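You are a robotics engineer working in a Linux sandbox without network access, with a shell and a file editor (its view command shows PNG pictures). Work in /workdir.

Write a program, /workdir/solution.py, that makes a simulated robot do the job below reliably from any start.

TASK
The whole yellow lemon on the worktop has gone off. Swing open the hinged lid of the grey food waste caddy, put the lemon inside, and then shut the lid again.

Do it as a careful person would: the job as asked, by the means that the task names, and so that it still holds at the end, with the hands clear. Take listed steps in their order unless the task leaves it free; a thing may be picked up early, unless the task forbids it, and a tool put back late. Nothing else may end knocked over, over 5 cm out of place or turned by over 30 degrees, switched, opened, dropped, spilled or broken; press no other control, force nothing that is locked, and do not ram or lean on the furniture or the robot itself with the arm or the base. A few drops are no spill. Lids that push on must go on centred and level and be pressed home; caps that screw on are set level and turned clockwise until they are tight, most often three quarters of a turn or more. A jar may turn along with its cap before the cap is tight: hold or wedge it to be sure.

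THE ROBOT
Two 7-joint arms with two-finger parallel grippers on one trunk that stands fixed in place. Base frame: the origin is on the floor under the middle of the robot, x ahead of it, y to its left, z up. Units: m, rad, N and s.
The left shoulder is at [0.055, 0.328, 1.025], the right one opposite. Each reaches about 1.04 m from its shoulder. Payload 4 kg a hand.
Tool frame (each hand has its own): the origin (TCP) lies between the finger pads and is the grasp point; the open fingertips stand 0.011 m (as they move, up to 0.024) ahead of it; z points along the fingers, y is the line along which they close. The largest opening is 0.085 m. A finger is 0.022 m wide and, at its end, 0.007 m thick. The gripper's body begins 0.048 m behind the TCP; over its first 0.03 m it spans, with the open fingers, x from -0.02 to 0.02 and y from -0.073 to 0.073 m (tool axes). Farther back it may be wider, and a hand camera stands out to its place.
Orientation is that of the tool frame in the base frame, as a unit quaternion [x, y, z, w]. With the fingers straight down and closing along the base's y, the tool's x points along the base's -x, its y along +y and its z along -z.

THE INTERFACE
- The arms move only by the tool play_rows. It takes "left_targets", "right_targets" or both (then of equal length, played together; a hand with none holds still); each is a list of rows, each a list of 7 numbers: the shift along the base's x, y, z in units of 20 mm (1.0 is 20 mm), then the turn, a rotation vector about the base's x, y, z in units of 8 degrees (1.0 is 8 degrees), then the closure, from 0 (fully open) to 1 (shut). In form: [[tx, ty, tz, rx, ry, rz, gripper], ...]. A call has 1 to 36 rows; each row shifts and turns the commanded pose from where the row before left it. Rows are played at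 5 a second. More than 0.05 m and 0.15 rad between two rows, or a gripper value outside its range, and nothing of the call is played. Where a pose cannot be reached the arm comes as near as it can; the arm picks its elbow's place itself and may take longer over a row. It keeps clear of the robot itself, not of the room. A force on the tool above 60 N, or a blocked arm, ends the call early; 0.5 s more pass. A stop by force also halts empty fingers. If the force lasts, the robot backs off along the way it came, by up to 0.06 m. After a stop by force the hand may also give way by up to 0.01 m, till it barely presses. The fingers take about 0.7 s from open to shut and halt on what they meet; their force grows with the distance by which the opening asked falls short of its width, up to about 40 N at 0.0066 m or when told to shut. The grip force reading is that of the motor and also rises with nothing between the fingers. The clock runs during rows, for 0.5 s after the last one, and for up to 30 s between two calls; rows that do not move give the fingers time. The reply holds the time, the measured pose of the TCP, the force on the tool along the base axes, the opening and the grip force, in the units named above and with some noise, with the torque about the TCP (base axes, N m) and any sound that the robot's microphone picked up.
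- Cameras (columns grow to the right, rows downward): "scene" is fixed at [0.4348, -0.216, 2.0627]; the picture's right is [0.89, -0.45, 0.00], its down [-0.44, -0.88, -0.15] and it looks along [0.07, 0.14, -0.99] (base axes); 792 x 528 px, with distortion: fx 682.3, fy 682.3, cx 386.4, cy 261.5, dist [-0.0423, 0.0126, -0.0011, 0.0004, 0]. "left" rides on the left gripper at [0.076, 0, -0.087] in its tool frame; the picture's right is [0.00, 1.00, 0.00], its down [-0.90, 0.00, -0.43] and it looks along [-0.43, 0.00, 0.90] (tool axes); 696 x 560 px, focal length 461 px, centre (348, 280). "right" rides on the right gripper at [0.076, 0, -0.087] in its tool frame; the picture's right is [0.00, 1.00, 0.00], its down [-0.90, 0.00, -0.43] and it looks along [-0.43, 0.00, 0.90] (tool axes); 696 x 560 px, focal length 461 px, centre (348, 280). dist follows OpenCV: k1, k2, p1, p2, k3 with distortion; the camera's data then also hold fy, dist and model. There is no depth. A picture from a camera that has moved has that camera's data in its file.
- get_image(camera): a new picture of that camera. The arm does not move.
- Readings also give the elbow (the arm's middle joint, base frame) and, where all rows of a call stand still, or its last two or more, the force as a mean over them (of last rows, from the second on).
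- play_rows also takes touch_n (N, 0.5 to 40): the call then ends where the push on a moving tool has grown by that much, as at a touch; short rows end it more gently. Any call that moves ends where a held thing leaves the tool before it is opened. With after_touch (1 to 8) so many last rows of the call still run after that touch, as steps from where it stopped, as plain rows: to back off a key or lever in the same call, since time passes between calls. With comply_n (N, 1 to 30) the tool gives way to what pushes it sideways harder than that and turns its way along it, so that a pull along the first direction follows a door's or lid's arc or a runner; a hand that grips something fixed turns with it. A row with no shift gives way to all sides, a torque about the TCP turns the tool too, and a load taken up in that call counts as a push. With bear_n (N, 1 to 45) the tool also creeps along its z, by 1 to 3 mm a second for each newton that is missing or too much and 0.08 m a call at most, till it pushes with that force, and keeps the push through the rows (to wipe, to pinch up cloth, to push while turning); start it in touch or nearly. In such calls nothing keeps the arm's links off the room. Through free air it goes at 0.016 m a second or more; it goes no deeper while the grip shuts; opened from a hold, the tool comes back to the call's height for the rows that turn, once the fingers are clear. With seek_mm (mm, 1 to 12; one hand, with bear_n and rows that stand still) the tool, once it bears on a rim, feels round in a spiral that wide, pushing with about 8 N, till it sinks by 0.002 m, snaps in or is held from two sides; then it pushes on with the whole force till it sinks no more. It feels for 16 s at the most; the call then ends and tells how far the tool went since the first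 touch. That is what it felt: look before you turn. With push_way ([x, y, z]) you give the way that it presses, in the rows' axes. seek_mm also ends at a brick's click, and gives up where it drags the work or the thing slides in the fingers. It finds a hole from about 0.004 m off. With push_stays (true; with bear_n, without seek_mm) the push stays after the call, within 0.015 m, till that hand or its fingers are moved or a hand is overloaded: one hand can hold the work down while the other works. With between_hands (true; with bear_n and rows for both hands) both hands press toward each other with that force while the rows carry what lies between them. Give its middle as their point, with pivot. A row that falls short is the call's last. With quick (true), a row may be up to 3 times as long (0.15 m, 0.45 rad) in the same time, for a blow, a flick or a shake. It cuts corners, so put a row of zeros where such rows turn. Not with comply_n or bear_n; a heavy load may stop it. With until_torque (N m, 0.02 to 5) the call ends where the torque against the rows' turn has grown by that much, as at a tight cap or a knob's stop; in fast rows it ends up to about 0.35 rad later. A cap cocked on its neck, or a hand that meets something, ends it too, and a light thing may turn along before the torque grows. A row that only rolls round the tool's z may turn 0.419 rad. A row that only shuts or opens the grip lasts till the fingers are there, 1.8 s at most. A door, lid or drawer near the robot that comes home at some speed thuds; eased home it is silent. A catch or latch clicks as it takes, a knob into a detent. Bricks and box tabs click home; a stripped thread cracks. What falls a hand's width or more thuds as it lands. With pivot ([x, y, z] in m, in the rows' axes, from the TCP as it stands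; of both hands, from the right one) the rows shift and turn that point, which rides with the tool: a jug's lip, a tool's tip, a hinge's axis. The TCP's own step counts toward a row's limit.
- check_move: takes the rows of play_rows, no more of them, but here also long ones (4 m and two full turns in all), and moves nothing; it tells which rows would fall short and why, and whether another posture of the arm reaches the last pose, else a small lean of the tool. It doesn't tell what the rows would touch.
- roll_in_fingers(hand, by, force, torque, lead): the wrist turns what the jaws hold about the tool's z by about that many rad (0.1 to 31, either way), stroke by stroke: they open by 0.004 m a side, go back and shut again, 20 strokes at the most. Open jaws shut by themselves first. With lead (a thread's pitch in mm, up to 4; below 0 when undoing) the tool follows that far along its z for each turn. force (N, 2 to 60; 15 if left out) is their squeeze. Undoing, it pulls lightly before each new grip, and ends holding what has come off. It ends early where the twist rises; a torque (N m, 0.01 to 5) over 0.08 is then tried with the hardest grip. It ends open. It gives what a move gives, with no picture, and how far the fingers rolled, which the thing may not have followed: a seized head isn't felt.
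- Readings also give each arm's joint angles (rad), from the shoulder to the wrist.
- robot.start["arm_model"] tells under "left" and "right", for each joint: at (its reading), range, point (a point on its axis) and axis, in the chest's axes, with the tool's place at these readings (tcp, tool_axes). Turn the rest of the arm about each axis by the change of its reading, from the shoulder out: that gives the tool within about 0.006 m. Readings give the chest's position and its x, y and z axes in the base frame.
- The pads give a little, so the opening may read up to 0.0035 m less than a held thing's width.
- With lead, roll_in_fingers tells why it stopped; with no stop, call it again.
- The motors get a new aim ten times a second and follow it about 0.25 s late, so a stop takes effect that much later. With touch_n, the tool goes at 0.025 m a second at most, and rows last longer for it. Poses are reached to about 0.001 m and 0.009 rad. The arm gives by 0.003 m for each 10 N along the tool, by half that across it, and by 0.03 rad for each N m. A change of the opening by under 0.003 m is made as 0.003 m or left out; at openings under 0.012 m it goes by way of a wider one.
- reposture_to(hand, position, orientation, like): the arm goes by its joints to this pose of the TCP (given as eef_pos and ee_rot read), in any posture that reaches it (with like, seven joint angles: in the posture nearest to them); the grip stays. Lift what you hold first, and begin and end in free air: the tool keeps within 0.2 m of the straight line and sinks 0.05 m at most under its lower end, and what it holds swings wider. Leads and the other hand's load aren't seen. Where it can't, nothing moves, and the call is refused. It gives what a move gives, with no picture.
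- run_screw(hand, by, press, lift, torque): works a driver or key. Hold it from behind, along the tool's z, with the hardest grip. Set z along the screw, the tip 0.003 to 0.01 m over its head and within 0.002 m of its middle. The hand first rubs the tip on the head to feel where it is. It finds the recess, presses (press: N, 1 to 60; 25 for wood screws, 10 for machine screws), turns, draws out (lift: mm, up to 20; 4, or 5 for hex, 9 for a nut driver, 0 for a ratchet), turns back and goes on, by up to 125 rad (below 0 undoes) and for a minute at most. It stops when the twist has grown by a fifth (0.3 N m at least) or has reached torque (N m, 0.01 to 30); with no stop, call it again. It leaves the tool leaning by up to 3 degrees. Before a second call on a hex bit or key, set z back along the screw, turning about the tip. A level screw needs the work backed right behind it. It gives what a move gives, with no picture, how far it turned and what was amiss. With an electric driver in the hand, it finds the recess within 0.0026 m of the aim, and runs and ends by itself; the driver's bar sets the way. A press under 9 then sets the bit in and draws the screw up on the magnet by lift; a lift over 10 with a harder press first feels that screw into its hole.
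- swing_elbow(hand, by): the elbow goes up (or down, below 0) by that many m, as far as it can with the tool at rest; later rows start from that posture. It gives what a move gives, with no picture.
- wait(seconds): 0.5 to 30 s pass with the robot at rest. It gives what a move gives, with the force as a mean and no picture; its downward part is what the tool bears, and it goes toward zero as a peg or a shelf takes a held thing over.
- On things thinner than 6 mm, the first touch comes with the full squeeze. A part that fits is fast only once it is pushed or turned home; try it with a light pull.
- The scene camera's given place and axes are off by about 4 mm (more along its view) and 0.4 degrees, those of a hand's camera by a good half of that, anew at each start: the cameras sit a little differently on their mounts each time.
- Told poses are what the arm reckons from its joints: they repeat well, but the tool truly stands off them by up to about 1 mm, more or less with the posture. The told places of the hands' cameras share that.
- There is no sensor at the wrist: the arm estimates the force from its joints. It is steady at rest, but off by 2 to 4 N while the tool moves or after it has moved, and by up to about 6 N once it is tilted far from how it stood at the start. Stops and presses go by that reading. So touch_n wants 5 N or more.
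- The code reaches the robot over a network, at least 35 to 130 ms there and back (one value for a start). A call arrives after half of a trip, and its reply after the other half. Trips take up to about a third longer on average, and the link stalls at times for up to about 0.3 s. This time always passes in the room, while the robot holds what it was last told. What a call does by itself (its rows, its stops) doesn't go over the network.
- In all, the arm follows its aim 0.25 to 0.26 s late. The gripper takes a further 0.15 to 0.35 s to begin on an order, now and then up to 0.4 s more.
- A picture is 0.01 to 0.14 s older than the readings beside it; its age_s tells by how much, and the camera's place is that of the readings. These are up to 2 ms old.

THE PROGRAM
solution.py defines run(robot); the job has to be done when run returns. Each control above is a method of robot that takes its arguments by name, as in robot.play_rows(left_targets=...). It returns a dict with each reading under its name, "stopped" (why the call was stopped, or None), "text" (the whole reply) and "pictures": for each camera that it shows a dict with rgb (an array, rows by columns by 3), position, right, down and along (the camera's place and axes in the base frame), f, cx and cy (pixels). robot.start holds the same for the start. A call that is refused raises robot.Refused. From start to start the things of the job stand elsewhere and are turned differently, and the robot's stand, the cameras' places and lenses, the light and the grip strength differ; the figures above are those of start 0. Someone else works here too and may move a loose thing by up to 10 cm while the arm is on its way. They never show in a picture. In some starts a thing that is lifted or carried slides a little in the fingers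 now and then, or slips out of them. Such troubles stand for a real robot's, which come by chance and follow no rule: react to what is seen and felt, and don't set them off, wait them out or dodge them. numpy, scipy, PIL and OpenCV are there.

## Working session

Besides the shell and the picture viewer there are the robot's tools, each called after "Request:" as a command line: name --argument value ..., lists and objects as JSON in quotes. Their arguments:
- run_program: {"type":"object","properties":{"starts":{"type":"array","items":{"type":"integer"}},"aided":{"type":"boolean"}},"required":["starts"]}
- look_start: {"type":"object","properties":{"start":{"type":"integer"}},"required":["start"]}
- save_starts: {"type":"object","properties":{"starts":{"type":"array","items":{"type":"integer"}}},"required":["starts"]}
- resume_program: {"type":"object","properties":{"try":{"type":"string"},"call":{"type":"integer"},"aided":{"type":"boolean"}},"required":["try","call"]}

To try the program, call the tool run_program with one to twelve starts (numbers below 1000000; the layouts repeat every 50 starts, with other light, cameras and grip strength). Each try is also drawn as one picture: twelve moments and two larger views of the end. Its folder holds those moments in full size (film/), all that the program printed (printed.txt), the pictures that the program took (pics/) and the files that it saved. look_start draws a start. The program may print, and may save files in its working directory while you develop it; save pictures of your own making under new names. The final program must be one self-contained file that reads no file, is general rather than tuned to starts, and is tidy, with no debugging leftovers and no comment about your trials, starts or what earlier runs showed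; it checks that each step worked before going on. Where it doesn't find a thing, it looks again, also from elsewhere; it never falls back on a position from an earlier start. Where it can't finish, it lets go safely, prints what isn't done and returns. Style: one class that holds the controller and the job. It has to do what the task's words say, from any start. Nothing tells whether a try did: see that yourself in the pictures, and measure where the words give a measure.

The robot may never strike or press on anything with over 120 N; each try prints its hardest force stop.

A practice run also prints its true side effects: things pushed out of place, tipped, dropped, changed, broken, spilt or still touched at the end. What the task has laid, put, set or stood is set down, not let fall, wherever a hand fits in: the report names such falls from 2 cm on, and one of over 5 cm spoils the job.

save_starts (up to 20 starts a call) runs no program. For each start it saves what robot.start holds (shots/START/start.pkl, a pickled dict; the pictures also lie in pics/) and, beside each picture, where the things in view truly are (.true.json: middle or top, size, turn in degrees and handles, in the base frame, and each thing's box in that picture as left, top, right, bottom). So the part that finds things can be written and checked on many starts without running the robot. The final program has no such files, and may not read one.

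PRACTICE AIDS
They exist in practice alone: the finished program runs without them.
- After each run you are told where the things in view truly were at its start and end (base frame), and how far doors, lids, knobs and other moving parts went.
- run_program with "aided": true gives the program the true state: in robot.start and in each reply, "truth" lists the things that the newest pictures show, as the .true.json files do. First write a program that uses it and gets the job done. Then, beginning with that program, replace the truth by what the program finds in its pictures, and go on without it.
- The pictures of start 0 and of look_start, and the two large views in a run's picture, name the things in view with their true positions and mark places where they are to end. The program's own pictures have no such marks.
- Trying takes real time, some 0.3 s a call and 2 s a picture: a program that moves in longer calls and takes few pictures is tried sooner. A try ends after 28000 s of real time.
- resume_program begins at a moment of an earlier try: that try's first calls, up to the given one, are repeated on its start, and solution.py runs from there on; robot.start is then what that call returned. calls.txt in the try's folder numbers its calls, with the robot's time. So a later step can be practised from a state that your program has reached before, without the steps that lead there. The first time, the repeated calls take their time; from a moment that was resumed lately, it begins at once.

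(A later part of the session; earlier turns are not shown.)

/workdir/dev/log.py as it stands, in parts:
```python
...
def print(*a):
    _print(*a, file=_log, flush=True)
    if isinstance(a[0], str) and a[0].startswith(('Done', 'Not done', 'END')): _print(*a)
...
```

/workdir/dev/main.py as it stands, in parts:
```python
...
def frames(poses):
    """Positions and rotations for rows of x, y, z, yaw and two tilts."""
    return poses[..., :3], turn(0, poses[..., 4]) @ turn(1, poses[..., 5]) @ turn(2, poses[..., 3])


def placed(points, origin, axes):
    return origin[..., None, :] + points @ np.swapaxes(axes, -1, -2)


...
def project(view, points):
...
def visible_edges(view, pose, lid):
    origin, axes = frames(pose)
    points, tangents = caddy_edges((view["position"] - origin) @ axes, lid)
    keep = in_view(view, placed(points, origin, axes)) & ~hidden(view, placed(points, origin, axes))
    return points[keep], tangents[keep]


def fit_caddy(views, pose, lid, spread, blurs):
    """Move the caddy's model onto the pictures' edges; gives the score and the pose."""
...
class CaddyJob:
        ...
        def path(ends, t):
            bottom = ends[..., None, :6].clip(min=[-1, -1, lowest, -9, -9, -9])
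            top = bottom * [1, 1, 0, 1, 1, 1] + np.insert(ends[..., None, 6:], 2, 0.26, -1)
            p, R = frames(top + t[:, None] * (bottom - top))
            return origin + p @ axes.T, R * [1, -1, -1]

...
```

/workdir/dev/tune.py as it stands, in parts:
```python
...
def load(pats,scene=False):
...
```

Request:
run_program --starts '[207,57,107,91,96,67,76,78,84,97,88,73]' --aided true

```text
start 207: the program ran to its end; ended at 199 s after 76 calls; force stops 0; side effects: none; picture: runs/036_start207/film.png
truly, at the start (base frame, m): food waste caddy lid middle [0.424, -0.526, 1.096], turned to -0.0 degrees (shut 0.0, open 108.0); lemon middle [0.669, -0.226, 0.928]; food waste caddy middle [0.424, -0.527, 0.995], turned 144.0 degrees; food waste caddy handle middle [0.368, -0.602, 1.054], turned to -94.0 degrees (shut -94.0, open 94.0); sponge middle [0.414, -0.824, 0.914]; greasy plate middle [0.159, -1.036, 0.91], turned -135.0 degrees
truly, at the end (base frame, m): food waste caddy lid middle [0.415, -0.47, 1.095], turned to -0.0 degrees (shut 0.0, open 108.0); food waste caddy middle [0.414, -0.471, 0.994], turned 148.0 degrees; food waste caddy handle middle [0.365, -0.551, 1.053], turned to -94.0 degrees (shut -94.0, open 94.0); sponge middle [0.414, -0.824, 0.914]; greasy plate middle [0.159, -1.036, 0.91], turned -135.0 degrees
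truly, parts that move: food waste caddy lid turns from 0 (shut) to 108 (open) degrees: -0 at the start, -0 to 108 on the way, -0 at the end; food waste caddy handle turns from -94 (shut) to 94 (open) degrees: -94 at the start, -94 to -94 on the way, -94 at the end; pause button slides from 3 (shut) to 0 (open) mm: -0 at the start, -0 to -0 on the way, -0 at the end; spray rocker turns from 12 (shut) to 0 (open) degrees: 0 at the start, 0 to 0 on the way, 0 at the end; spray head slides from 0 (shut) to 150 (open) mm: -0 at the start, -0 to -0 on the way, -0 at the end; tap spout turns from -29 (shut) to 75 (open) degrees: -29.3 at the start, -29.3 to -29.3 on the way, -29.3 at the end; strainer knob slides from 0 (shut) to 4 (open) mm: 0 at the start, 0 to 0 on the way, 0 at the end
Done: the lemon lies in the caddy and the lid is shut.
END 198.6 cpu 23

start 57: the program ran to its end; ended at 193 s after 73 calls; force stops 0; side effects: none; picture: runs/036_start57/film.png
truly, at the start (base frame, m): food waste caddy lid middle [0.424, -0.526, 1.096], turned to -0.0 degrees (shut 0.0, open 108.0); lemon middle [0.669, -0.226, 0.928]; food waste caddy middle [0.424, -0.527, 0.995], turned 144.0 degrees; food waste caddy handle middle [0.368, -0.602, 1.054], turned to -94.0 degrees (shut -94.0, open 94.0)
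truly, at the end (base frame, m): food waste caddy lid middle [0.422, -0.442, 1.095], turned to -0.0 degrees (shut 0.0, open 108.0); food waste caddy middle [0.422, -0.443, 0.994], turned 151.0 degrees; food waste caddy handle middle [0.376, -0.525, 1.053], turned to -94.0 degrees (shut -94.0, open 94.0); sponge middle [0.414, -0.824, 0.914]; greasy plate middle [0.159, -1.036, 0.91], turned -135.0 degrees
truly, parts that move: food waste caddy lid turns from 0 (shut) to 108 (open) degrees: -0 at the start, -0 to 108 on the way, -0 at the end; food waste caddy handle turns from -94 (shut) to 94 (open) degrees: -94 at the start, -94 to -94 on the way, -94 at the end; pause button slides from 3 (shut) to 0 (open) mm: -0 at the start, -0 to -0 on the way, -0 at the end; spray rocker turns from 12 (shut) to 0 (open) degrees: 0 at the start, 0 to 0 on the way, 0 at the end; spray head slides from 0 (shut) to 150 (open) mm: -0 at the start, -0 to -0 on the way, -0 at the end; tap spout turns from -29 (shut) to 75 (open) degrees: -29.3 at the start, -29.3 to -29.3 on the way, -29.3 at the end
Done: the lemon lies in the caddy and the lid is shut.
END 193.2 cpu 23

start 107: the program ran to its end; ended at 189 s after 74 calls; force stops 0; side effects: none; picture: runs/036_start107/film.png
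truly, at the start (base frame, m): food waste caddy lid middle [0.424, -0.526, 1.096], turned to -0.0 degrees (shut 0.0, open 108.0); lemon middle [0.669, -0.226, 0.928]; food waste caddy middle [0.424, -0.527, 0.995], turned 144.0 degrees; food waste caddy handle middle [0.368, -0.602, 1.054], turned to -94.0 degrees (shut -94.0, open 94.0); sponge middle [0.414, -0.824, 0.914]; greasy plate middle [0.159, -1.036, 0.91], turned -135.0 degrees
truly, at the end (base frame, m): food waste caddy lid middle [0.43, -0.442, 1.095], turned to -0.0 degrees (shut 0.0, open 108.0); food waste caddy middle [0.43, -0.443, 0.994], turned 148.0 degrees; food waste caddy handle middle [0.38, -0.523, 1.053], turned to -94.0 degrees (shut -94.0, open 94.0); sponge middle [0.414, -0.824, 0.914]; greasy plate middle [0.159, -1.036, 0.91], turned -135.0 degrees
truly, parts that move: food waste caddy lid turns from 0 (shut) to 108 (open) degrees: -0 at the start, -0 to 108 on the way, -0 at the end; food waste caddy handle turns from -94 (shut) to 94 (open) degrees: -94 at the start, -94 to -94 on the way, -94 at the end; pause button slides from 3 (shut) to 0 (open) mm: -0 at the start, -0 to -0 on the way, -0 at the end; spray rocker turns from 12 (shut) to 0 (open) degrees: 0 at the start, 0 to 0 on the way, 0 at the end; spray head slides from 0 (shut) to 150 (open) mm: -0 at the start, -0 to -0 on the way, -0 at the end; tap spout turns from -29 (shut) to 75 (open) degrees: -29.3 at the start, -29.3 to -29.3 on the way, -29.3 at the end; strainer knob slides from 0 (shut) to 4 (open) mm: 0 at the start, 0 to 0 on the way, 0 at the end
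Done: the lemon lies in the caddy and the lid is shut.
END 189.3 cpu 22

start 91: the program ran to its end; ended at 147 s after 58 calls; force stops 0; side effects: none; picture: runs/036_start91/film.png
truly, at the start (base frame, m): food waste caddy lid middle [0.454, -0.555, 1.095], turned to -0.0 degrees (shut 0.0, open 108.0); lemon middle [0.532, -0.339, 0.928]; food waste caddy middle [0.455, -0.555, 0.994], turned -97.0 degrees; food waste caddy handle middle [0.548, -0.567, 1.053], turned to -94.0 degrees (shut -94.0, open 94.0); sponge middle [0.449, -0.859, 0.914]
truly, at the end (base frame, m): food waste caddy lid middle [0.453, -0.556, 1.095], turned to -0.0 degrees (shut 0.0, open 108.0); food waste caddy middle [0.454, -0.556, 0.994], turned -97.0 degrees; food waste caddy handle middle [0.547, -0.567, 1.053], turned to -94.0 degrees (shut -94.0, open 94.0); sponge middle [0.449, -0.859, 0.914]
truly, parts that move: food waste caddy lid turns from 0 (shut) to 108 (open) degrees: -0 at the start, -0 to 108 on the way, -0 at the end; food waste caddy handle turns from -94 (shut) to 94 (open) degrees: -94 at the start, -94 to -94 on the way, -94 at the end; pause button slides from 3 (shut) to 0 (open) mm: -0 at the start, -0 to -0 on the way, -0 at the end; spray rocker turns from 12 (shut) to 0 (open) degrees: 0 at the start, 0 to 0 on the way, 0 at the end; spray head slides from 0 (shut) to 150 (open) mm: -0 at the start, -0 to -0 on the way, -0 at the end; tap spout turns from -29 (shut) to 75 (open) degrees: -29.3 at the start, -29.3 to -29.3 on the way, -29.3 at the end
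Done: the lemon lies in the caddy and the lid is shut.
END 146.8 cpu 19

start 96: the program ran to its end; ended at 177 s after 61 calls; force stops 0; side effects: none; picture: runs/036_start96/film.png
truly, at the start (base frame, m): food waste caddy lid middle [0.605, -0.162, 1.095], turned to -0.0 degrees (shut 0.0, open 108.0); lemon middle [0.847, 0.124, 0.928]; food waste caddy middle [0.604, -0.161, 0.994], turned 48.0 degrees; food waste caddy handle middle [0.534, -0.098, 1.053], turned to -94.0 degrees (shut -94.0, open 94.0); sponge middle [0.697, -0.47, 0.914]; greasy plate middle [0.442, -0.682, 0.91], turned -135.0 degrees
truly, at the end (base frame, m): food waste caddy lid middle [0.596, -0.152, 1.095], turned to -0.0 degrees (shut 0.0, open 108.0); food waste caddy middle [0.595, -0.152, 0.994], turned 48.0 degrees; dish cloth middle [0.11, -0.797, 0.901], its own corners [[0.111, -0.601, 0.901], [-0.08, -0.788, 0.902], [0.106, -0.984, 0.901], [0.297, -0.797, 0.903]], 100% lying open; tall glass middle [0.269, -0.933, 0.975], turned -135.0 degrees; tumbler middle [0.343, -0.852, 0.946], turned -135.0 degrees; greasy plate middle [0.442, -0.682, 0.91], turned -135.0 degrees
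truly, parts that move: food waste caddy lid turns from 0 (shut) to 108 (open) degrees: -0 at the start, -0 to 108 on the way, -0 at the end; food waste caddy handle turns from -94 (shut) to 94 (open) degrees: -94 at the start, -94 to -94 on the way, -94 at the end; spray rocker turns from 12 (shut) to 0 (open) degrees: 0 at the start, 0 to 0 on the way, 0 at the end; pause button slides from 3 (shut) to 0 (open) mm: -0 at the start, -0 to -0 on the way, -0 at the end; spray head slides from 0 (shut) to 150 (open) mm: -0 at the start, -0 to -0 on the way, -0 at the end
Done: the lemon lies in the caddy and the lid is shut.
END 176.8 cpu 21

start 67: the program ran to its end; ended at 171 s after 59 calls; force stops 0; side effects: none; picture: runs/036_start67/film.png
truly, at the start (base frame, m): food waste caddy lid middle [0.645, -0.15, 1.095], turned to -0.0 degrees (shut 0.0, open 108.0); lemon middle [0.619, 0.309, 0.928]; food waste caddy middle [0.644, -0.15, 0.994], turned 78.0 degrees; food waste caddy handle middle [0.553, -0.13, 1.053], turned to -94.0 degrees (shut -94.0, open 94.0)
truly, at the end (base frame, m): food waste caddy lid middle [0.643, -0.15, 1.095], turned to -0.0 degrees (shut 0.0, open 108.0); lemon middle [0.647, -0.147, 0.932]
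truly, parts that move: food waste caddy lid turns from 0 (shut) to 108 (open) degrees: -0 at the start, -0 to 108 on the way, -0 at the end; food waste caddy handle turns from -94 (shut) to 94 (open) degrees: -94 at the start, -94 to -94 on the way, -94 at the end; spray rocker turns from 12 (shut) to 0 (open) degrees: 0 at the start, 0 to 0 on the way, 0 at the end; spray head slides from 0 (shut) to 150 (open) mm: -0 at the start, -0 to -0 on the way, -0 at the end; pause button slides from 3 (shut) to 0 (open) mm: -0 at the start, -0 to -0 on the way, -0 at the end
Done: the lemon lies in the caddy and the lid is shut.
END 170.8 cpu 19

start 76: the program ran to its end; ended at 179 s after 62 calls; force stops 0; side effects: none; picture: runs/036_start76/film.png
truly, at the start (base frame, m): food waste caddy lid middle [0.691, -0.221, 1.096], turned to -0.0 degrees (shut 0.0, open 108.0); lemon middle [0.592, 0.04, 0.928]; food waste caddy middle [0.691, -0.221, 0.995], turned 94.0 degrees; food waste caddy handle middle [0.597, -0.227, 1.053], turned to -94.0 degrees (shut -94.0, open 94.0)
truly, at the end (base frame, m): food waste caddy lid middle [0.676, -0.22, 1.095], turned to -0.0 degrees (shut 0.0, open 108.0); lemon middle [0.708, -0.274, 0.932]; food waste caddy middle [0.675, -0.22, 0.994], turned 92.0 degrees
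truly, parts that move: food waste caddy lid turns from 0 (shut) to 108 (open) degrees: -0 at the start, -0 to 108 on the way, -0 at the end; food waste caddy handle turns from -94 (shut) to 94 (open) degrees: -94 at the start, -94 to -94 on the way, -94 at the end; spray head slides from 0 (shut) to 150 (open) mm: -0 at the start, -0 to -0 on the way, -0 at the end; tap lever turns from 0 (shut) to 24 (open) degrees: 0 at the start, 0 to 0 on the way, 0 at the end
Done: the lemon lies in the caddy and the lid is shut.
END 178.7 cpu 19

start 78: the program ran to its end; ended at 170 s after 59 calls; force stops 0; side effects: none; picture: runs/036_start78/film.png
truly, at the start (base frame, m): food waste caddy lid middle [0.667, -0.286, 1.095], turned to -0.0 degrees (shut 0.0, open 108.0); lemon middle [0.64, 0.354, 0.928]; food waste caddy middle [0.666, -0.286, 0.994], turned 116.0 degrees; food waste caddy handle middle [0.582, -0.327, 1.053], turned to -94.0 degrees (shut -94.0, open 94.0)
truly, at the end (base frame, m): food waste caddy lid middle [0.657, -0.291, 1.095], turned to -0.0 degrees (shut 0.0, open 108.0); lemon middle [0.664, -0.289, 0.932]
truly, parts that move: food waste caddy lid turns from 0 (shut) to 108 (open) degrees: -0 at the start, -0 to 108 on the way, -0 at the end; food waste caddy handle turns from -94 (shut) to 94 (open) degrees: -94 at the start, -94 to -94 on the way, -94 at the end; spray head slides from 0 (shut) to 150 (open) mm: -0 at the start, -0 to -0 on the way, -0 at the end; spray rocker turns from 12 (shut) to 0 (open) degrees: 0 at the start, 0 to 0 on the way, 0 at the end; pause button slides from 3 (shut) to 0 (open) mm: -0 at the start, -0 to -0 on the way, -0 at the end; strainer knob slides from 0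 (shut) to 4 (open) mm: 0 at the start, 0 to 0 on the way, 0 at the end
Done: the lemon lies in the caddy and the lid is shut.
END 169.8 cpu 19

start 84: the program ran to its end; ended at 227 s after 79 calls; force stops 0; side effects: caddy was pushed out of place; picture: runs/036_start84/film.png
truly, at the start (base frame, m): food waste caddy lid middle [0.649, -0.269, 1.095], turned to -0.0 degrees (shut 0.0, open 108.0); lemon middle [0.694, 0.409, 0.928]; food waste caddy middle [0.65, -0.269, 0.994], turned -102.0 degrees; food waste caddy handle middle [0.742, -0.288, 1.053], turned to -94.0 degrees (shut -94.0, open 94.0)
truly, at the end (base frame, m): food waste caddy lid middle [0.639, -0.204, 1.095], turned to -0.0 degrees (shut 0.0, open 108.0); lemon middle [0.665, -0.25, 0.932]; food waste caddy middle [0.64, -0.204, 0.994], turned -106.0 degrees
truly, parts that move: food waste caddy lid turns from 0 (shut) to 108 (open) degrees: -0 at the start, -0 to 108 on the way, -0 at the end; food waste caddy handle turns from -94 (shut) to 94 (open) degrees: -94 at the start, -94 to -94 on the way, -94 at the end; spray rocker turns from 12 (shut) to 0 (open) degrees: 0 at the start, 0 to 0 on the way, 0 at the end; spray head slides from 0 (shut) to 150 (open) mm: -0 at the start, -0 to -0 on the way, -0 at the end; toaster browning dial turns from 0 (shut) to 250 (open) degrees: 100 at the start, 100 to 100 on the way, 100 at the end; strainer knob slides from 0 (shut) to 4 (open) mm: 0 at the start, 0 to 0 on the way, 0 at the end
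Done: the lemon lies in the caddy and the lid is shut.
END 227.0 cpu 23

start 97: the program ran to its end; ended at 160 s after 59 calls; force stops 0; side effects: none; picture: runs/036_start97/film.png
truly, at the start (base frame, m): food waste caddy lid middle [0.541, -0.395, 1.095], turned to -0.0 degrees (shut 0.0, open 108.0); lemon middle [0.555, -0.042, 0.928]; food waste caddy middle [0.54, -0.395, 0.994], turned 95.0 degrees; food waste caddy handle middle [0.447, -0.403, 1.053], turned to -94.0 degrees (shut -94.0, open 94.0)
truly, at the end (base frame, m): food waste caddy lid middle [0.525, -0.394, 1.095], turned to -0.0 degrees (shut 0.0, open 108.0); food waste caddy middle [0.524, -0.394, 0.994], turned 95.0 degrees; food waste caddy handle middle [0.43, -0.402, 1.053], turned to -94.0 degrees (shut -94.0, open 94.0)
truly, parts that move: food waste caddy lid turns from 0 (shut) to 108 (open) degrees: -0 at the start, -0 to 108 on the way, -0 at the end; food waste caddy handle turns from -94 (shut) to 94 (open) degrees: -94 at the start, -94 to -94 on the way, -94 at the end
Done: the lemon lies in the caddy and the lid is shut.
END 159.8 cpu 19

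start 88: the program ran to its end; ended at 170 s after 59 calls; force stops 0; side effects: none; picture: runs/036_start88/film.png
truly, at the start (base frame, m): food waste caddy lid middle [0.672, -0.281, 1.095], turned to -0.0 degrees (shut 0.0, open 108.0); lemon middle [0.687, -0.048, 0.928]; food waste caddy middle [0.671, -0.28, 0.994], turned 37.0 degrees; food waste caddy handle middle [0.614, -0.205, 1.053], turned to -94.0 degrees (shut -94.0, open 94.0)
truly, at the end (base frame, m): food waste caddy lid middle [0.671, -0.279, 1.095], turned to -0.0 degrees (shut 0.0, open 108.0); food waste caddy middle [0.671, -0.278, 0.994], turned 37.0 degrees
truly, parts that move: food waste caddy lid turns from 0 (shut) to 108 (open) degrees: -0 at the start, -0 to 108 on the way, -0 at the end; food waste caddy handle turns from -94 (shut) to 94 (open) degrees: -94 at the start, -94 to -94 on the way, -94 at the end; spray head slides from 0 (shut) to 150 (open) mm: -0 at the start, -0 to -0 on the way, -0 at the end
Done: the lemon lies in the caddy and the lid is shut.
END 170.3 cpu 18

start 73: the program ran to its end; ended at 181 s after 60 calls; force stops 0; side effects: none; picture: runs/036_start73/film.png
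truly, at the start (base frame, m): food waste caddy lid middle [0.709, -0.222, 1.095], turned to -0.0 degrees (shut 0.0, open 108.0); lemon middle [0.737, 0.393, 0.928]; food waste caddy middle [0.71, -0.222, 0.994], turned -65.0 degrees
truly, at the end (base frame, m): food waste caddy lid middle [0.722, -0.213, 1.095], turned to -0.0 degrees (shut 0.0, open 108.0); lemon middle [0.772, -0.242, 0.932]; food waste caddy middle [0.723, -0.212, 0.994], turned -66.0 degrees
truly, parts that move: food waste caddy lid turns from 0 (shut) to 108 (open) degrees: -0 at the start, -0 to 108 on the way, -0 at the end; food waste caddy handle turns from -94 (shut) to 94 (open) degrees: -94 at the start, -94 to -94 on the way, -94 at the end; pause button slides from 3 (shut) to 0 (open) mm: -0 at the start, -0 to -0 on the way, -0 at the end; spray rocker turns from 12 (shut) to 0 (open) degrees: 0 at the start, 0 to 0 on the way, 0 at the end; spray head slides from 0 (shut) to 150 (open) mm: -0 at the start, -0 to -0 on the way, -0 at the end; tap spout turns from -29 (shut) to 75 (open) degrees: -29.3 at the start, -29.3 to -29.3 on the way, -29.3 at the end; toaster browning dial turns from 0 (shut) to 250 (open) degrees: 100 at the start, 100 to 100 on the way, 100 at the end
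Done: the lemon lies in the caddy and the lid is shut.
END 181.2 cpu 22
```

```bash
cd /workdir; cut -c1-230 runs/036_start84/log.txt
```

```text
 20.3 find_caddy [ 0.647 -0.277  0.9    2.934  0.001  0.   ] 0 true [ 0.65  -0.269] lid -0 xy err [-3. -8.] tab err(u,s,n) [ 1.3  8.2 -0.2]
 20.3 SWING 1.3 right [0.009 0.    1.   ] [ -65.  -112.5 -152.5 -192.5]
 20.3 route right 0.00 gap 147
 36.0 at right [ 0.488 -0.238  1.275] elbow off 0.032 -> 0.032 [-0.02 -0.15 -0.48  1.54  0.47  1.11  2.37]
 36.0 survey 0.0082 score 0.48 true [ 0.65  -0.269] lid -0 xy err [ 3. -2.] tab err(u,s,n) [-4.   0.5  1.1]
 36.0 route right 0.00 gap 98
 38.9 at right [ 0.46  -0.227  1.148] elbow off 0.090 -> 0.090 [-0.24 -0.23 -0.91  2.2   1.19  0.72  1.38]
 38.9 confirm True score 0.40 true [ 0.65  -0.269] lid -0 xy err [ 1. -1.] tab err(u,s,n) [-1.2  0.9  1.1]
 40.8 confirm True score 0.43 true [ 0.612 -0.194] lid -0 xy err [ 40. -77.] tab err(u,s,n) [-53.5  75.2  -0.6]
 43.3   !! right stopped in row 7 (right hand): the force on the tool changed by as much as was asked; the commanded pose now lies on the row's line, as far along as the tool got [("right joints allow a turn about the tool's z of"
 43.3 back_off 0.0785 [-2.8, 1.9, 1.6] [-0.323, 0.024, -0.939, 2.251, 1.719, 0.733, 0.976]
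 48.0 swing False
 48.0 route right 0.00 gap 69
 57.9 at right [ 0.138 -0.678  1.176] elbow off 0.005 -> 0.005 [-1.18 -0.    0.18  1.46 -0.    1.55  0.01]
 57.9 find_caddy [ 0.618 -0.204  0.9    2.863 -0.    -0.001] 0 true [ 0.622 -0.196] lid -0 xy err [-4. -8.] tab err(u,s,n) [ 1.9  7.7 -0.4]
 57.9 SWING 0.9 right [0.009 0.    1.   ] [ -72.5 -112.5 -152.5 -185. ]
 57.9 route right 0.00 gap 141
 70.3 at right [ 0.455 -0.154  1.274] elbow off 0.014 -> 0.014 [ 0.03 -0.04 -0.83  1.48  0.73  1.33  1.96]
 70.3 survey 0.0091 score 0.49 true [ 0.622 -0.196] lid -0 xy err [ 3. -3.] tab err(u,s,n) [-4.5  0.2  1. ]
 70.3 route right 0.00 gap 96
 73.4 at right [ 0.428 -0.142  1.133] elbow off 0.082 -> 0.082 [ 0.4   0.25 -1.01  2.18  1.44  1.58  0.8 ]
 73.4 confirm True score 0.69 true [ 0.622 -0.196] lid -0 xy err [ 0. -2.] tab err(u,s,n) [-0.6 -0.2  1.1]
 75.2 confirm True score 0.50 true [ 0.622 -0.196] lid -0 xy err [ 3. -3.] tab err(u,s,n) [-3.6  0.1  1.1]
 81.3 grip right 0.0655 0.07 17.1 [-4.0, 4.7, -1.0]
 94.5 back_off 0.07 [-2.7, 3.4, 2.0] [-0.099, 0.445, -0.784, 1.442, 1.782, 0.962, 1.475]
100.5 route right 0.00 gap 85
103.5 at right [ 0.452 -0.144  1.3  ] elbow off 0.019 -> 0.019 [-0.02 -0.05 -0.92  1.44  0.76  1.35  1.91]
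103.5 survey 0.0143 score 0.54 true [ 0.64  -0.202] lid 108 xy err [-1. -0.] tab err(u,s,n) [ 0.1  0.9 -1.8]
103.5 swing True
103.5 route right 0.00 gap 172
114.3 at right [ 0.139 -0.678  1.177] elbow off 0.005 -> 0.005 [-1.06 -0.01  0.29  1.46  0.    1.55 -0.01]
114.3 lemon (array([0.693, 0.4  , 0.929]), 2.43) [0.694, 0.409, 0.928] 
114.3 appraise left [0.693 0.4   0.929] [0.    0.408 0.34 ]
114.3 appraise right [0.693 0.4   0.929] [87.372  0.848  0.005]
114.3 CHOOSE ('left', False)
114.3 route left 0.00 gap 121
124.7 at left [0.69  0.4   1.041] elbow off 0.071 -> 0.033 [-0.2   0.82 -0.27  0.66  0.2   1.62  0.74]
124.7 lemon (array([0.694, 0.408, 0.929]), 2.42) [0.694, 0.409, 0.928] 
124.7 route left 0.00 gap 78
126.2 at left [0.693 0.408 0.992] elbow off 0.034 -> 0.034 [-0.21  0.87 -0.27  0.7   0.21  1.57  0.76]
126.2 lemon (array([0.695, 0.407, 0.929]), 2.41) [0.694, 0.409, 0.928] 
132.3 grip left 0.0000 0.0517 27.5 [-0.3, -1.1, 1.9]
134.1 PICK left True 0.0517
134.1 route left 0.41 gap 49
140.6 at left [ 0.651 -0.173  1.16 ] elbow off 0.045 -> 0.045 [ 0.45  0.74 -0.4   0.7   0.03  1.05  0.19]
140.6 survey 0.0005 score 0.54 true [ 0.64  -0.202] lid 108 xy err [-1. -0.] tab err(u,s,n) [ 0.1  1.  -0.9]
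154.5 grip left 0.0720 0.0717 0.1 [-0.5, -0.4, 1.3]
154.5 set_down [ 0.652 -0.239  0.955] [ 0.652 -0.238  0.94 ] tilt 31
160.7 inside True [0.665, -0.249, 0.932]
160.7 PUT left True [0.665, -0.249, 0.932] true [ 0.64  -0.202] lid 108 xy err [-1. -0.] tab err(u,s,n) [ 0.1  1.  -0.9]
160.7 SWING 0.8 right [0.009 0.    1.   ] [ -77.5 -117.5 -157.5 -187.5]
160.7 route left 0.01 gap 59
172.4 at left [0.138 0.677 1.178] elbow off 0.006 -> 0.006 [-1.   -0.01  0.35  1.46  0.    1.55 -0.01]
172.4 route right 0.00 gap 174
182.2 at right [ 0.462 -0.15   1.302] elbow off 0.012 -> 0.012 [ 0.13 -0.04 -0.75  1.43  0.75  1.34  1.95]
182.2 survey 0.0019 score 0.53 true [ 0.64  -0.202] lid 108 xy err [-0. -2.] tab err(u,s,n) [ 0.5  0.6 -0.9]
182.2 route right 0.00 gap 87
186.1 at right [ 0.698 -0.22   1.308] elbow off 0.065 -> 0.065 [-0.    0.29 -0.7   1.56  1.68  0.98  1.44]
186.1 confirm True score 0.47 true [ 0.64  -0.202] lid 108 xy err [-0. -2.] tab err(u,s,n) [ 0.5  0.6 -0.9]
188.0 confirm True score 0.46 true [ 0.64  -0.202] lid 108 xy err [-0. -2.] tab err(u,s,n) [ 0.5  0.5 -0.7]
193.7 grip right 0.0655 0.07 16.8 [-2.8, 3.8, -3.1]
208.3 back_off 0.07 [-3.0, 4.7, 0.2] [0.337, 0.419, -0.764, 2.227, 1.803, 1.506, 0.651]
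214.1 route right 0.00 gap 77
216.5 at right [ 0.481 -0.157  1.268] elbow off 0.008 -> 0.008 [ 0.06  0.02 -0.82  1.47  0.8   1.34  1.92]
216.5 survey 0.0024 score 0.51 true [ 0.64  -0.204] lid -0 xy err [ 0. -2.] tab err(u,s,n) [-0.1  0.4  1.3]
216.5 swing True
216.5 route right 0.00 gap 133
227.0 at right [ 0.138 -0.677  1.177] elbow off 0.007 -> 0.007 [-0.99 -0.02  0.36  1.47  0.01  1.54 -0.01]
227.0 find_caddy [ 0.637 -0.211  0.9    2.855 -0.    -0.001] 0 true [ 0.64  -0.204] lid -0 xy err [-3. -7.] tab err(u,s,n) [ 1.3  6.7 -0.3]
Done: the lemon lies in the caddy and the lid is shut.
END 227.0 cpu 23
```

View /workdir/runs/036_start84/film.png

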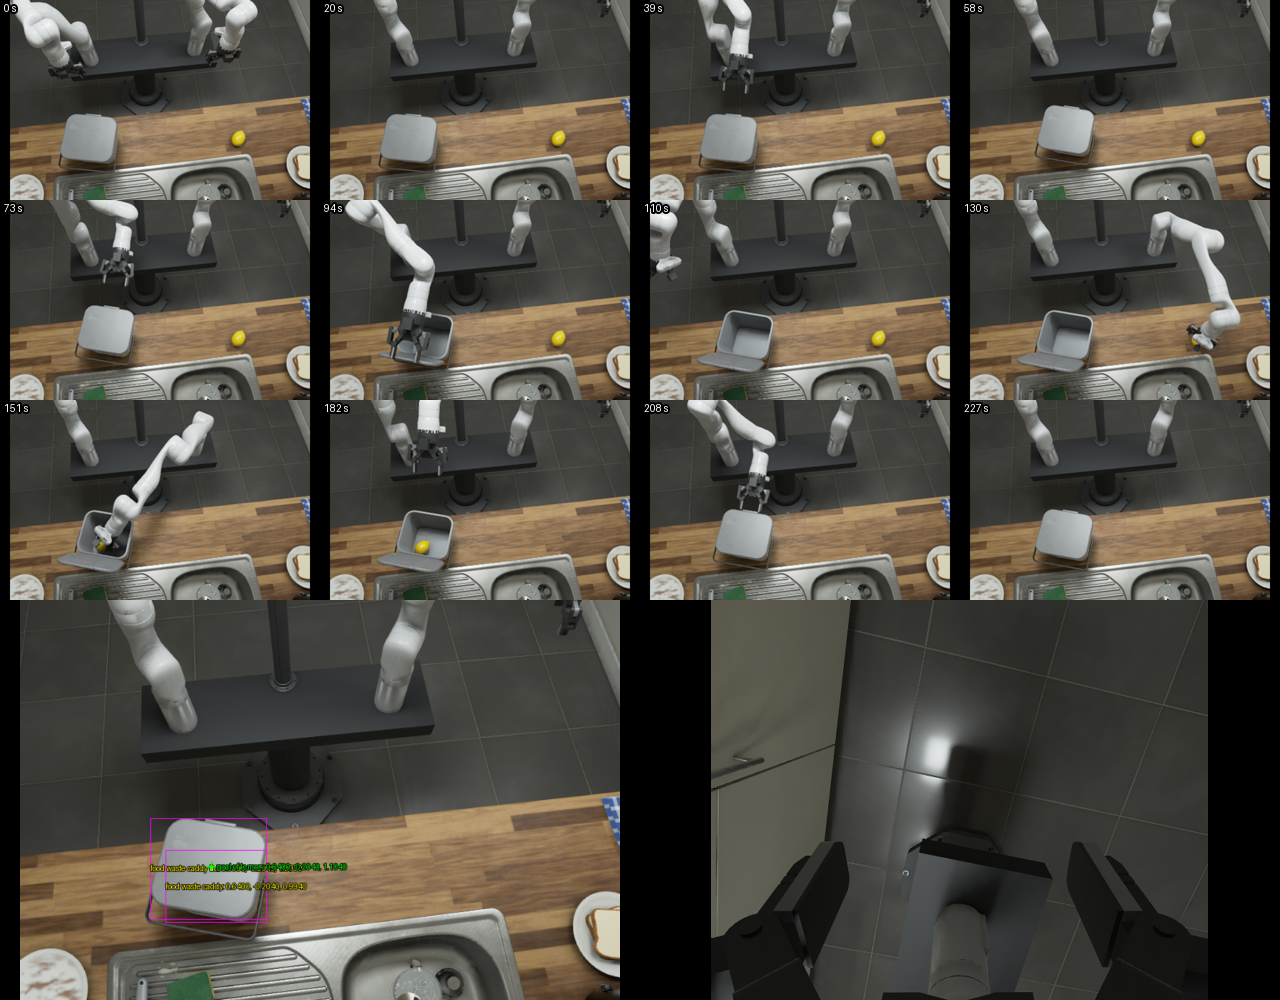

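```bash
cd /workdir; ls runs/036_start84/pics | head -20; sed -n 1,22p runs/036_start84/calls.txt | cut -c1-200; grep -n '!!' runs/036_start84/log.txt | cut -c1-900; python - <<'E'
import pickle,sys,numpy as np,cv2
sys.path.insert(0,'dev')
from main import *
V=pickle.load(open('runs/036_start84/views.pkl','rb'))
ims=[]
for v in V[1:5]:
    t=v['truth']; print(v['t'],v['camera'],v['why'],v['view'].get('age_s'),t['food waste caddy']['centre'],t['food waste caddy']['yaw'],t['food waste caddy lid']['centre'])
    im=v['view']['rgb'].copy()
    if v['camera']!='scene':
        p,_=visible_edges(v['view'],v['caddy'],v['lid'])
        for u in project(v['view'],placed(p,*frames(v['caddy']))): cv2.circle(im,tuple(np.round(u).astype(int)),1,(255,0,0),-1)
        ims.append(im)
cv2.imwrite('dev/z.png',np.hstack(ims[-2:])[...,::-1])
E
```

```text
000_left.json
000_left.png
000_right.json
000_right.png
000_scene.json
000_scene.png
007_scene.json
007_scene.png
011_right.json
011_right.png
014_right.json
014_right.png
016_right.json
016_right.png
025_scene.json
025_scene.png
029_right.json
029_right.png
032_right.json
032_right.png
1 1.7 s play_rows
2 10.1 s reposture_to
3 11.5 s play_rows
4 20.3 s reposture_to
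5 20.4 s get_image
6 31.3 s play_rows
7 36.0 s play_rows
8 36.1 s get_image
9 38.9 s play_rows
10 39.0 s get_image
11 40.8 s play_rows
12 40.8 s get_image
13 43.3 s play_rows
14 44.7 s play_rows
15 46.6 s play_rows
16 48.0 s play_rows
17 53.1 s play_rows
18 57.9 s play_rows
19 57.9 s get_image
20 65.4 s play_rows
21 70.3 s play_rows
22 70.4 s get_image
10: 43.3   !! right stopped in row 7 (right hand): the force on the tool changed by as much as was asked; the commanded pose now lies on the row's line, as far along as the tool got [("right joints allow a turn about the tool's z of", [4.014, -2.094])] [-2.8, 1.9, 1.6] [-5.337  3.45  10.054] 0.025 [-0.323, 0.024, -0.939, 2.251, 1.719, 0.733, 0.976]
36.0 right reach_tab 0.043 [0.65, -0.269, 0.994] -102.0 [0.649, -0.269, 1.095]
38.9 right reach_tab 0.027 [0.65, -0.269, 0.994] -102.0 [0.649, -0.269, 1.095]
40.8 right reach_tab 0.013 [0.612, -0.194, 0.994] -107.0 [0.611, -0.193, 1.095]
57.9 scene lookouts 0.054 [0.622, -0.196, 0.994] -106.0 [0.621, -0.196, 1.095]
```

View /workdir/dev/z.png

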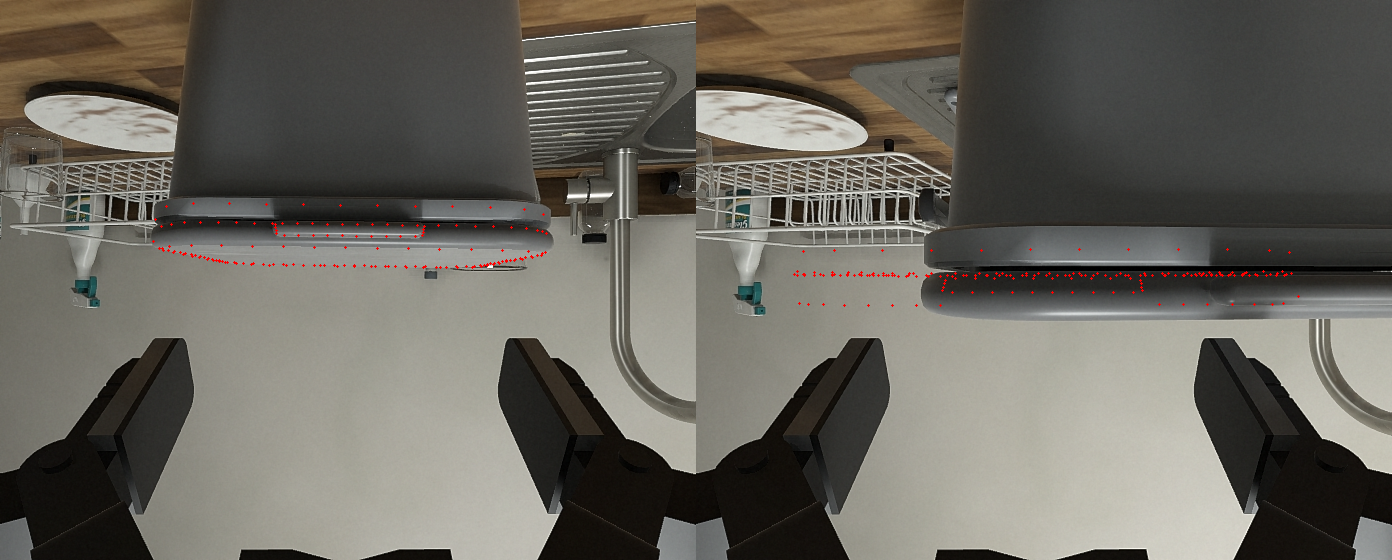

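```bash
cd /workdir; ls runs/036_start84; python - <<'E'
import glob,re,numpy as np
rows=[]
for f in sorted(glob.glob('runs/*/log.txt')):
    t=open(f).read()
    P=[np.array([float(a),float(b)]) for a,b in re.findall(r'true \[\s*([-\d.]+)\s+([-\d.]+)\s*\]',t)]
    if len(P)<3: continue
    P=np.array(P); d=np.linalg.norm(np.diff(P,axis=0),axis=1); k=d.argmax()
    ref=P[k+1] if d[k]>.04 else P[0]
    rows.append((np.linalg.norm(P[-1]-ref),d[k] if d[k]>.04 else 0,np.linalg.norm(P[-1]-P[0]),f))
rows.sort(reverse=True)
for r in rows[:22]: print('%.3f jump %.3f total %.3f %s'%r)
print(len(rows),np.median([r[0] for r in rows]))
E
grep -l "pushed" runs/*/* 2>/dev/null | head
```

```text
calls.txt
film
film.png
log.txt
pics
printed.txt
solution.py
views.pkl
0.036 jump 0.062 total 0.097 runs/033_start149/log.txt
0.030 jump 0.084 total 0.066 runs/036_start84/log.txt
0.030 jump 0.000 total 0.030 runs/019_start19/log.txt
0.029 jump 0.000 total 0.029 runs/031_start47/log.txt
0.023 jump 0.000 total 0.023 runs/017_start1/log.txt
0.021 jump 0.000 total 0.021 runs/020_start15/log.txt
0.021 jump 0.062 total 0.050 runs/031_start97/log.txt
0.021 jump 0.000 total 0.021 runs/019_start8/log.txt
0.020 jump 0.060 total 0.080 runs/025_start23/log.txt
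0.020 jump 0.000 total 0.020 runs/020_start12/log.txt
0.020 jump 0.000 total 0.020 runs/019_start20/log.txt
0.020 jump 0.049 total 0.031 runs/024_start18/log.txt
0.019 jump 0.000 total 0.019 runs/019_start28/log.txt
0.019 jump 0.000 total 0.019 runs/020_start14/log.txt
0.019 jump 0.000 total 0.019 runs/026_start2/log.txt
0.019 jump 0.000 total 0.019 runs/031_start89/log.txt
0.017 jump 0.000 total 0.017 runs/031_start49/log.txt
0.017 jump 0.000 total 0.017 runs/019_start9/log.txt
0.017 jump 0.000 total 0.017 runs/031_start147/log.txt
0.017 jump 0.000 total 0.017 runs/019_start3/log.txt
0.017 jump 0.000 total 0.017 runs/024_start12/log.txt
0.016 jump 0.000 total 0.016 runs/036_start73/log.txt
98 0.012144800794664137
runs/019_start16/solution.py
runs/019_start19/solution.py
runs/019_start20/solution.py
runs/019_start28/solution.py
runs/019_start29/solution.py
runs/019_start3/solution.py
runs/019_start8/solution.py
runs/019_start9/solution.py
runs/020_start1/solution.py
runs/020_start11/solution.py
```

```bash
cd /workdir; for r in 033_start149 019_start19 031_start47; do echo $r; grep -E 'true \[|!!|SWING' runs/$r/log.txt | cut -c1-170; done
```

```text
033_start149
 20.4 find_caddy [ 0.652 -0.34   0.9    4.732 -0.001 -0.001] 0 true [ 0.645 -0.341] lid -0 xy err [7. 1.] tab err(u,s,n) [-0.8  6.6  0.1]
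 20.4 SWING 1.4 right [-0.009  0.244  1.   ] [2.5 2.5 2.5 2.5]
 32.4 survey 0.0063 score 0.52 true [ 0.645 -0.341] lid -0 xy err [0. 1.] tab err(u,s,n) [-0.8  0.6  0.7]
 35.1 confirm True score 0.52 true [ 0.645 -0.341] lid -0 xy err [0. 1.] tab err(u,s,n) [-0.8  0.5  0.9]
 37.1 confirm False score 0.09 true [ 0.621 -0.284] lid -0 xy err [ 24. -56.] tab err(u,s,n) [56.7 26.4  0.9]
 47.8 find_caddy [ 0.618 -0.262  0.9    4.697 -0.001 -0.   ] 0 true [ 0.612 -0.263] lid -0 xy err [6. 1.] tab err(u,s,n) [-0.7  6.5  0. ]
 47.8 SWING 1.2 right [0.009 0.    1.   ] [ -77.5 -107.5 -142.5 -170. ]
 56.0 survey 0.0071 score 0.58 true [ 0.612 -0.263] lid -0 xy err [-1. -0.] tab err(u,s,n) [ 0.9 -0.6  0.3]
 59.4 confirm True score 0.56 true [ 0.612 -0.263] lid -0 xy err [-1. -0.] tab err(u,s,n) [ 0.7 -0.6  0. ]
 61.4 confirm True score 0.53 true [ 0.612 -0.263] lid -0 xy err [-1. -0.] tab err(u,s,n) [ 0.7 -0.5  0.1]
 89.8 survey 0.0132 score 0.59 true [ 0.612 -0.25 ] lid 108 xy err [ 1. -0.] tab err(u,s,n) [-1.8  2.1  1.1]
138.2 find_caddy [ 0.618 -0.249  0.9    4.692  0.    -0.001] 108 true [ 0.612 -0.25 ] lid 108 xy err [6. 1.] tab err(u,s,n) [0.2 6.1 0.7]
174.0 survey 0.0076 score 0.55 true [ 0.612 -0.25 ] lid 108 xy err [-1. -0.] tab err(u,s,n) [-1.   1.1  0.5]
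194.2 PUT right True [0.611, -0.253, 0.932] true [ 0.612 -0.25 ] lid 108 xy err [-1. -0.] tab err(u,s,n) [-1.   1.1  0.5]
194.2 SWING 0.9 right [0.009 0.    1.   ] [ -77.5 -107.5 -140.  -167.5]
201.1 survey 0.0020 score 0.63 true [ 0.612 -0.25 ] lid 108 xy err [ 1. -1.] tab err(u,s,n) [-1.7  1.8  1.3]
205.0 confirm True score 0.55 true [ 0.612 -0.25 ] lid 108 xy err [ 1. -1.] tab err(u,s,n) [-0.9  0.7 -0.8]
207.0 confirm True score 0.55 true [ 0.612 -0.25 ] lid 108 xy err [ 1. -1.] tab err(u,s,n) [-1.1  0.4 -0.4]
236.2 survey 0.0027 score 0.56 true [ 0.613 -0.249] lid -0 xy err [-0.  0.] tab err(u,s,n) [0.4 0.6 1.2]
242.6 find_caddy [ 0.619 -0.248  0.9    4.693 -0.001 -0.   ] 0 true [ 0.613 -0.249] lid -0 xy err [6. 1.] tab err(u,s,n) [-0.8  7.  -0.2]
019_start19
 20.4 find_caddy [ 0.577 -0.263  0.9    4.99  -0.002 -0.001] 0 true [ 0.58  -0.258] lid -0 xy err [-3. -5.] tab err(u,s,n) [ 4.4 -4.6  0.4]
 20.4 SWING 1.5 right [-0.009  0.122  1.   ] [-2.5 -2.5 -2.5 -2.5] squeeze 0.006
 28.7 survey 0.0078 score 0.56 true [ 0.58  -0.258] lid -0 xy err [-0.  2.] tab err(u,s,n) [-1.6  0.8  1.2]
 30.8 confirm True score 0.58 true [ 0.58  -0.258] lid -0 xy err [-0.  2.] tab err(u,s,n) [-1.5  0.3  1.5]
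 32.8 confirm True score 0.49 true [ 0.58  -0.258] lid -0 xy err [-1.  2.] tab err(u,s,n) [-1.8 -0.1  0.6]
 67.6 survey 0.0189 score 0.46 true [ 0.574 -0.24 ] lid 108 xy err [-2.  2.] tab err(u,s,n) [0.6 0.6 1.8]
 67.6 SWING 1.7 right [-0.009  0.244  1.   ] [-2.5 -2.5 -2.5 -2.5] squeeze 0.006
 70.0 survey 0.0024 score 0.46 true [ 0.574 -0.24 ] lid 108 xy err [-1.  0.] tab err(u,s,n) [ 0.1 -0.1  1.1]
 74.5 confirm True score 0.49 true [ 0.574 -0.24 ] lid 108 xy err [-0.  0.] tab err(u,s,n) [ 0.3 -0.1  1.1]
 76.5 confirm True score 0.53 true [ 0.574 -0.24 ] lid 108 xy err [-1.  0.] tab err(u,s,n) [ 0.3 -0.1  1.1]
111.6 survey 0.0025 score 0.55 true [ 0.573 -0.24 ] lid -0 xy err [0. 3.] tab err(u,s,n) [-2.2  0.2  0.4]
111.6 SWING 4.9 right [-0.009  0.122  1.   ] [42.5 17.5 17.5 17.5] squeeze 0.006
115.3 survey 0.0025 score 0.49 true [ 0.573 -0.24 ] lid -0 xy err [-0.  1.] tab err(u,s,n) [ 0.5 -0.9  0.8]
118.1 confirm True score 0.49 true [ 0.573 -0.24 ] lid -0 xy err [-0.  1.] tab err(u,s,n) [ 0.3 -0.5  0.9]
120.1 confirm True score 0.46 true [ 0.573 -0.24 ] lid -0 xy err [-0.  1.] tab err(u,s,n) [ 0.2 -0.6  1. ]
134.2   !! right stopped in row 3 (right hand): the held thing left the tool; the commanded pose is now the measured one [("right joints allow a turn about the tool's z o
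146.2 find_caddy [ 0.571 -0.246  0.9    4.906 -0.001  0.   ] 0 true [ 0.574 -0.241] lid -0 xy err [-3. -5.] tab err(u,s,n) [ 4.9 -5.6  0.3]
146.2 SWING 5.1 right [-0.009  0.122  1.   ] [42.5 17.5 17.5 17.5] squeeze 0.006
155.1 survey 0.0066 score 0.49 true [ 0.574 -0.241] lid -0 xy err [ 0. -0.] tab err(u,s,n) [0.2 0.3 1. ]
157.8 confirm True score 0.47 true [ 0.574 -0.241] lid -0 xy err [0. 0.] tab err(u,s,n) [-0.4  0.   1.3]
159.7 confirm True score 0.46 true [ 0.574 -0.241] lid -0 xy err [-0.  0.] tab err(u,s,n) [-0.4  0.   1.2]
171.5   !! right stopped in row 3 (right hand): the held thing left the tool; the commanded pose is now the measured one [("right joints allow a turn about the tool's z o
183.3 find_caddy [ 0.573 -0.247  0.9    4.84  -0.    -0.   ] 0 true [ 0.576 -0.241] lid -0 xy err [-3. -6.] tab err(u,s,n) [ 6.1 -5.7  0.2]
183.3 SWING 6.4 right [-0.009  0.     1.   ] [42.5 15.  17.5 12.5] squeeze 0.006
192.2 survey 0.0072 score 0.50 true [ 0.576 -0.241] lid -0 xy err [-0.  0.] tab err(u,s,n) [ 0.4 -0.2  0.6]
195.0 confirm True score 0.48 true [ 0.576 -0.241] lid -0 xy err [ 0. -0.] tab err(u,s,n) [-0.1 -0.4  0.9]
196.9 confirm True score 0.43 true [ 0.576 -0.241] lid -0 xy err [ 0. -0.] tab err(u,s,n) [-0.2 -0.4  0.9]
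234.7 survey 0.0109 score 0.43 true [ 0.577 -0.231] lid 108 xy err [-3.  1.] tab err(u,s,n) [-0.1 -0.2  1. ]
234.7 SWING 5.5 right [-0.009  0.122  1.   ] [42.5 17.5 17.5 17.5] squeeze 0.006
237.2 survey 0.0019 score 0.42 true [ 0.577 -0.231] lid 108 xy err [-3.  2.] tab err(u,s,n) [0.8 0.5 1.4]
242.2   !! right None [('right hand out of reach, approached as far as the arm can', 'row 1')] [0.4, -2.0, 1.4] [ 0.16   0.203 -0.431] 0.007 [1.175, 1.279, 0.672, 0.696, 
242.2 confirm True score 0.52 true [ 0.577 -0.231] lid 108 xy err [-2.  1.] tab err(u,s,n) [0.3 0.4 1. ]
244.1 confirm True score 0.50 true [ 0.577 -0.231] lid 108 xy err [-2.  1.] tab err(u,s,n) [0.1 0.1 0.7]
278.7 survey 0.0018 score 0.52 true [ 0.574 -0.229] lid -0 xy err [-0. -0.] tab err(u,s,n) [-0.  -0.1  1.1]
031_start47
 20.1 find_caddy [ 0.542 -0.389  0.9    0.082 -0.001  0.001] 0 true [ 0.54  -0.395] lid -0 xy err [2. 6.] tab err(u,s,n) [2.5 6.5 0.2]
 20.1 SWING 0.5 right [-0.009  0.     1.   ] [  5. -15. -45. -75.]
 30.6 survey 0.0092 score 0.59 true [ 0.54  -0.395] lid -0 xy err [-3. -2.] tab err(u,s,n) [-2.2 -0.7  0.6]
 33.2 confirm True score 0.48 true [ 0.54  -0.395] lid -0 xy err [-2. -2.] tab err(u,s,n) [-2.2 -0.5  0.6]
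 35.0 confirm True score 0.52 true [ 0.54  -0.395] lid -0 xy err [-3. -2.] tab err(u,s,n) [-2.2 -0.5  0.3]
 59.8 survey 0.0288 score 0.54 true [ 0.511 -0.398] lid 108 xy err [-2. -1.] tab err(u,s,n) [-1.5 -1.4  1.1]
 93.9 survey 0.0014 score 0.52 true [ 0.511 -0.398] lid 108 xy err [-1. -1.] tab err(u,s,n) [-1.2 -1.2  0.4]
113.7 PUT right True [0.519, -0.364, 0.932] true [ 0.511 -0.398] lid 108 xy err [-1. -1.] tab err(u,s,n) [-1.2 -1.2  0.4]
113.7 SWING 0.5 right [-0.009  0.     1.   ] [  0. -20. -50. -80.]
119.4 survey 0.0018 score 0.53 true [ 0.511 -0.398] lid 108 xy err [-3. -1.] tab err(u,s,n) [-1.1 -1.8  0.8]
121.5 confirm True score 0.53 true [ 0.511 -0.398] lid 108 xy err [-2. -2.] tab err(u,s,n) [-1.7 -0.9  1.1]
123.5 confirm True score 0.53 true [ 0.511 -0.398] lid 108 xy err [-2. -2.] tab err(u,s,n) [-1.5 -0.9  1. ]
151.2 survey 0.0028 score 0.56 true [ 0.511 -0.399] lid -0 xy err [-2. -1.] tab err(u,s,n) [-2.5 -1.3  0.7]
156.8 find_caddy [ 0.513 -0.392  0.9    0.097 -0.001  0.001] 0 true [ 0.511 -0.399] lid -0 xy err [2. 7.] tab err(u,s,n) [2.3 6.4 0. ]
```

```bash
cd /workdir; cat > dev/cf2.py <<'E'
import pickle,sys,glob,numpy as np,cv2,os
sys.path.insert(0,'dev')
from main import *
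def collect():
    out=[]
    for f in sorted(glob.glob('runs/0[23]*/views.pkl')):
        try: V=pickle.load(open(f,'rb'))
        except Exception: continue
        for i in range(2,len(V)):
            if all(v.get('why')=='reach_tab' for v in V[i-2:i+1]) and V[i]['t']-V[i-1]['t']<3 and 'food waste caddy' in V[i]['truth']:
                T=lambda v:np.r_[v['truth']['food waste caddy']['centre'][:2]]
                out.append(dict(f=f,t=V[i]['t'],views=[v['view'] for v in V[i-2:i+1]],caddy=V[i]['caddy'],lid=V[i]['lid'],moved=np.linalg.norm(T(V[i])-T(V[i-1])),true=T(V[i])))
    return out
if __name__=='__main__':
    D=collect(); print(len(D),sum(d['moved']>.004 for d in D))
    for d in D:
        if d['moved']<.004: d['caddy']=fit_caddy(d['views'],d['caddy'],d['lid'],.0015,(2.5,1.2))[1]
        for v in d['views']: v.pop('gradients',None)
    pickle.dump(D,open('dev/C.pkl','wb'))
E
OMP_NUM_THREADS=1 python dev/cf2.py; ls -la dev/C.pkl
```

```text
176 13
-rw-r--r-- 1 agent agent 617845872 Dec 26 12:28 dev/C.pkl
```

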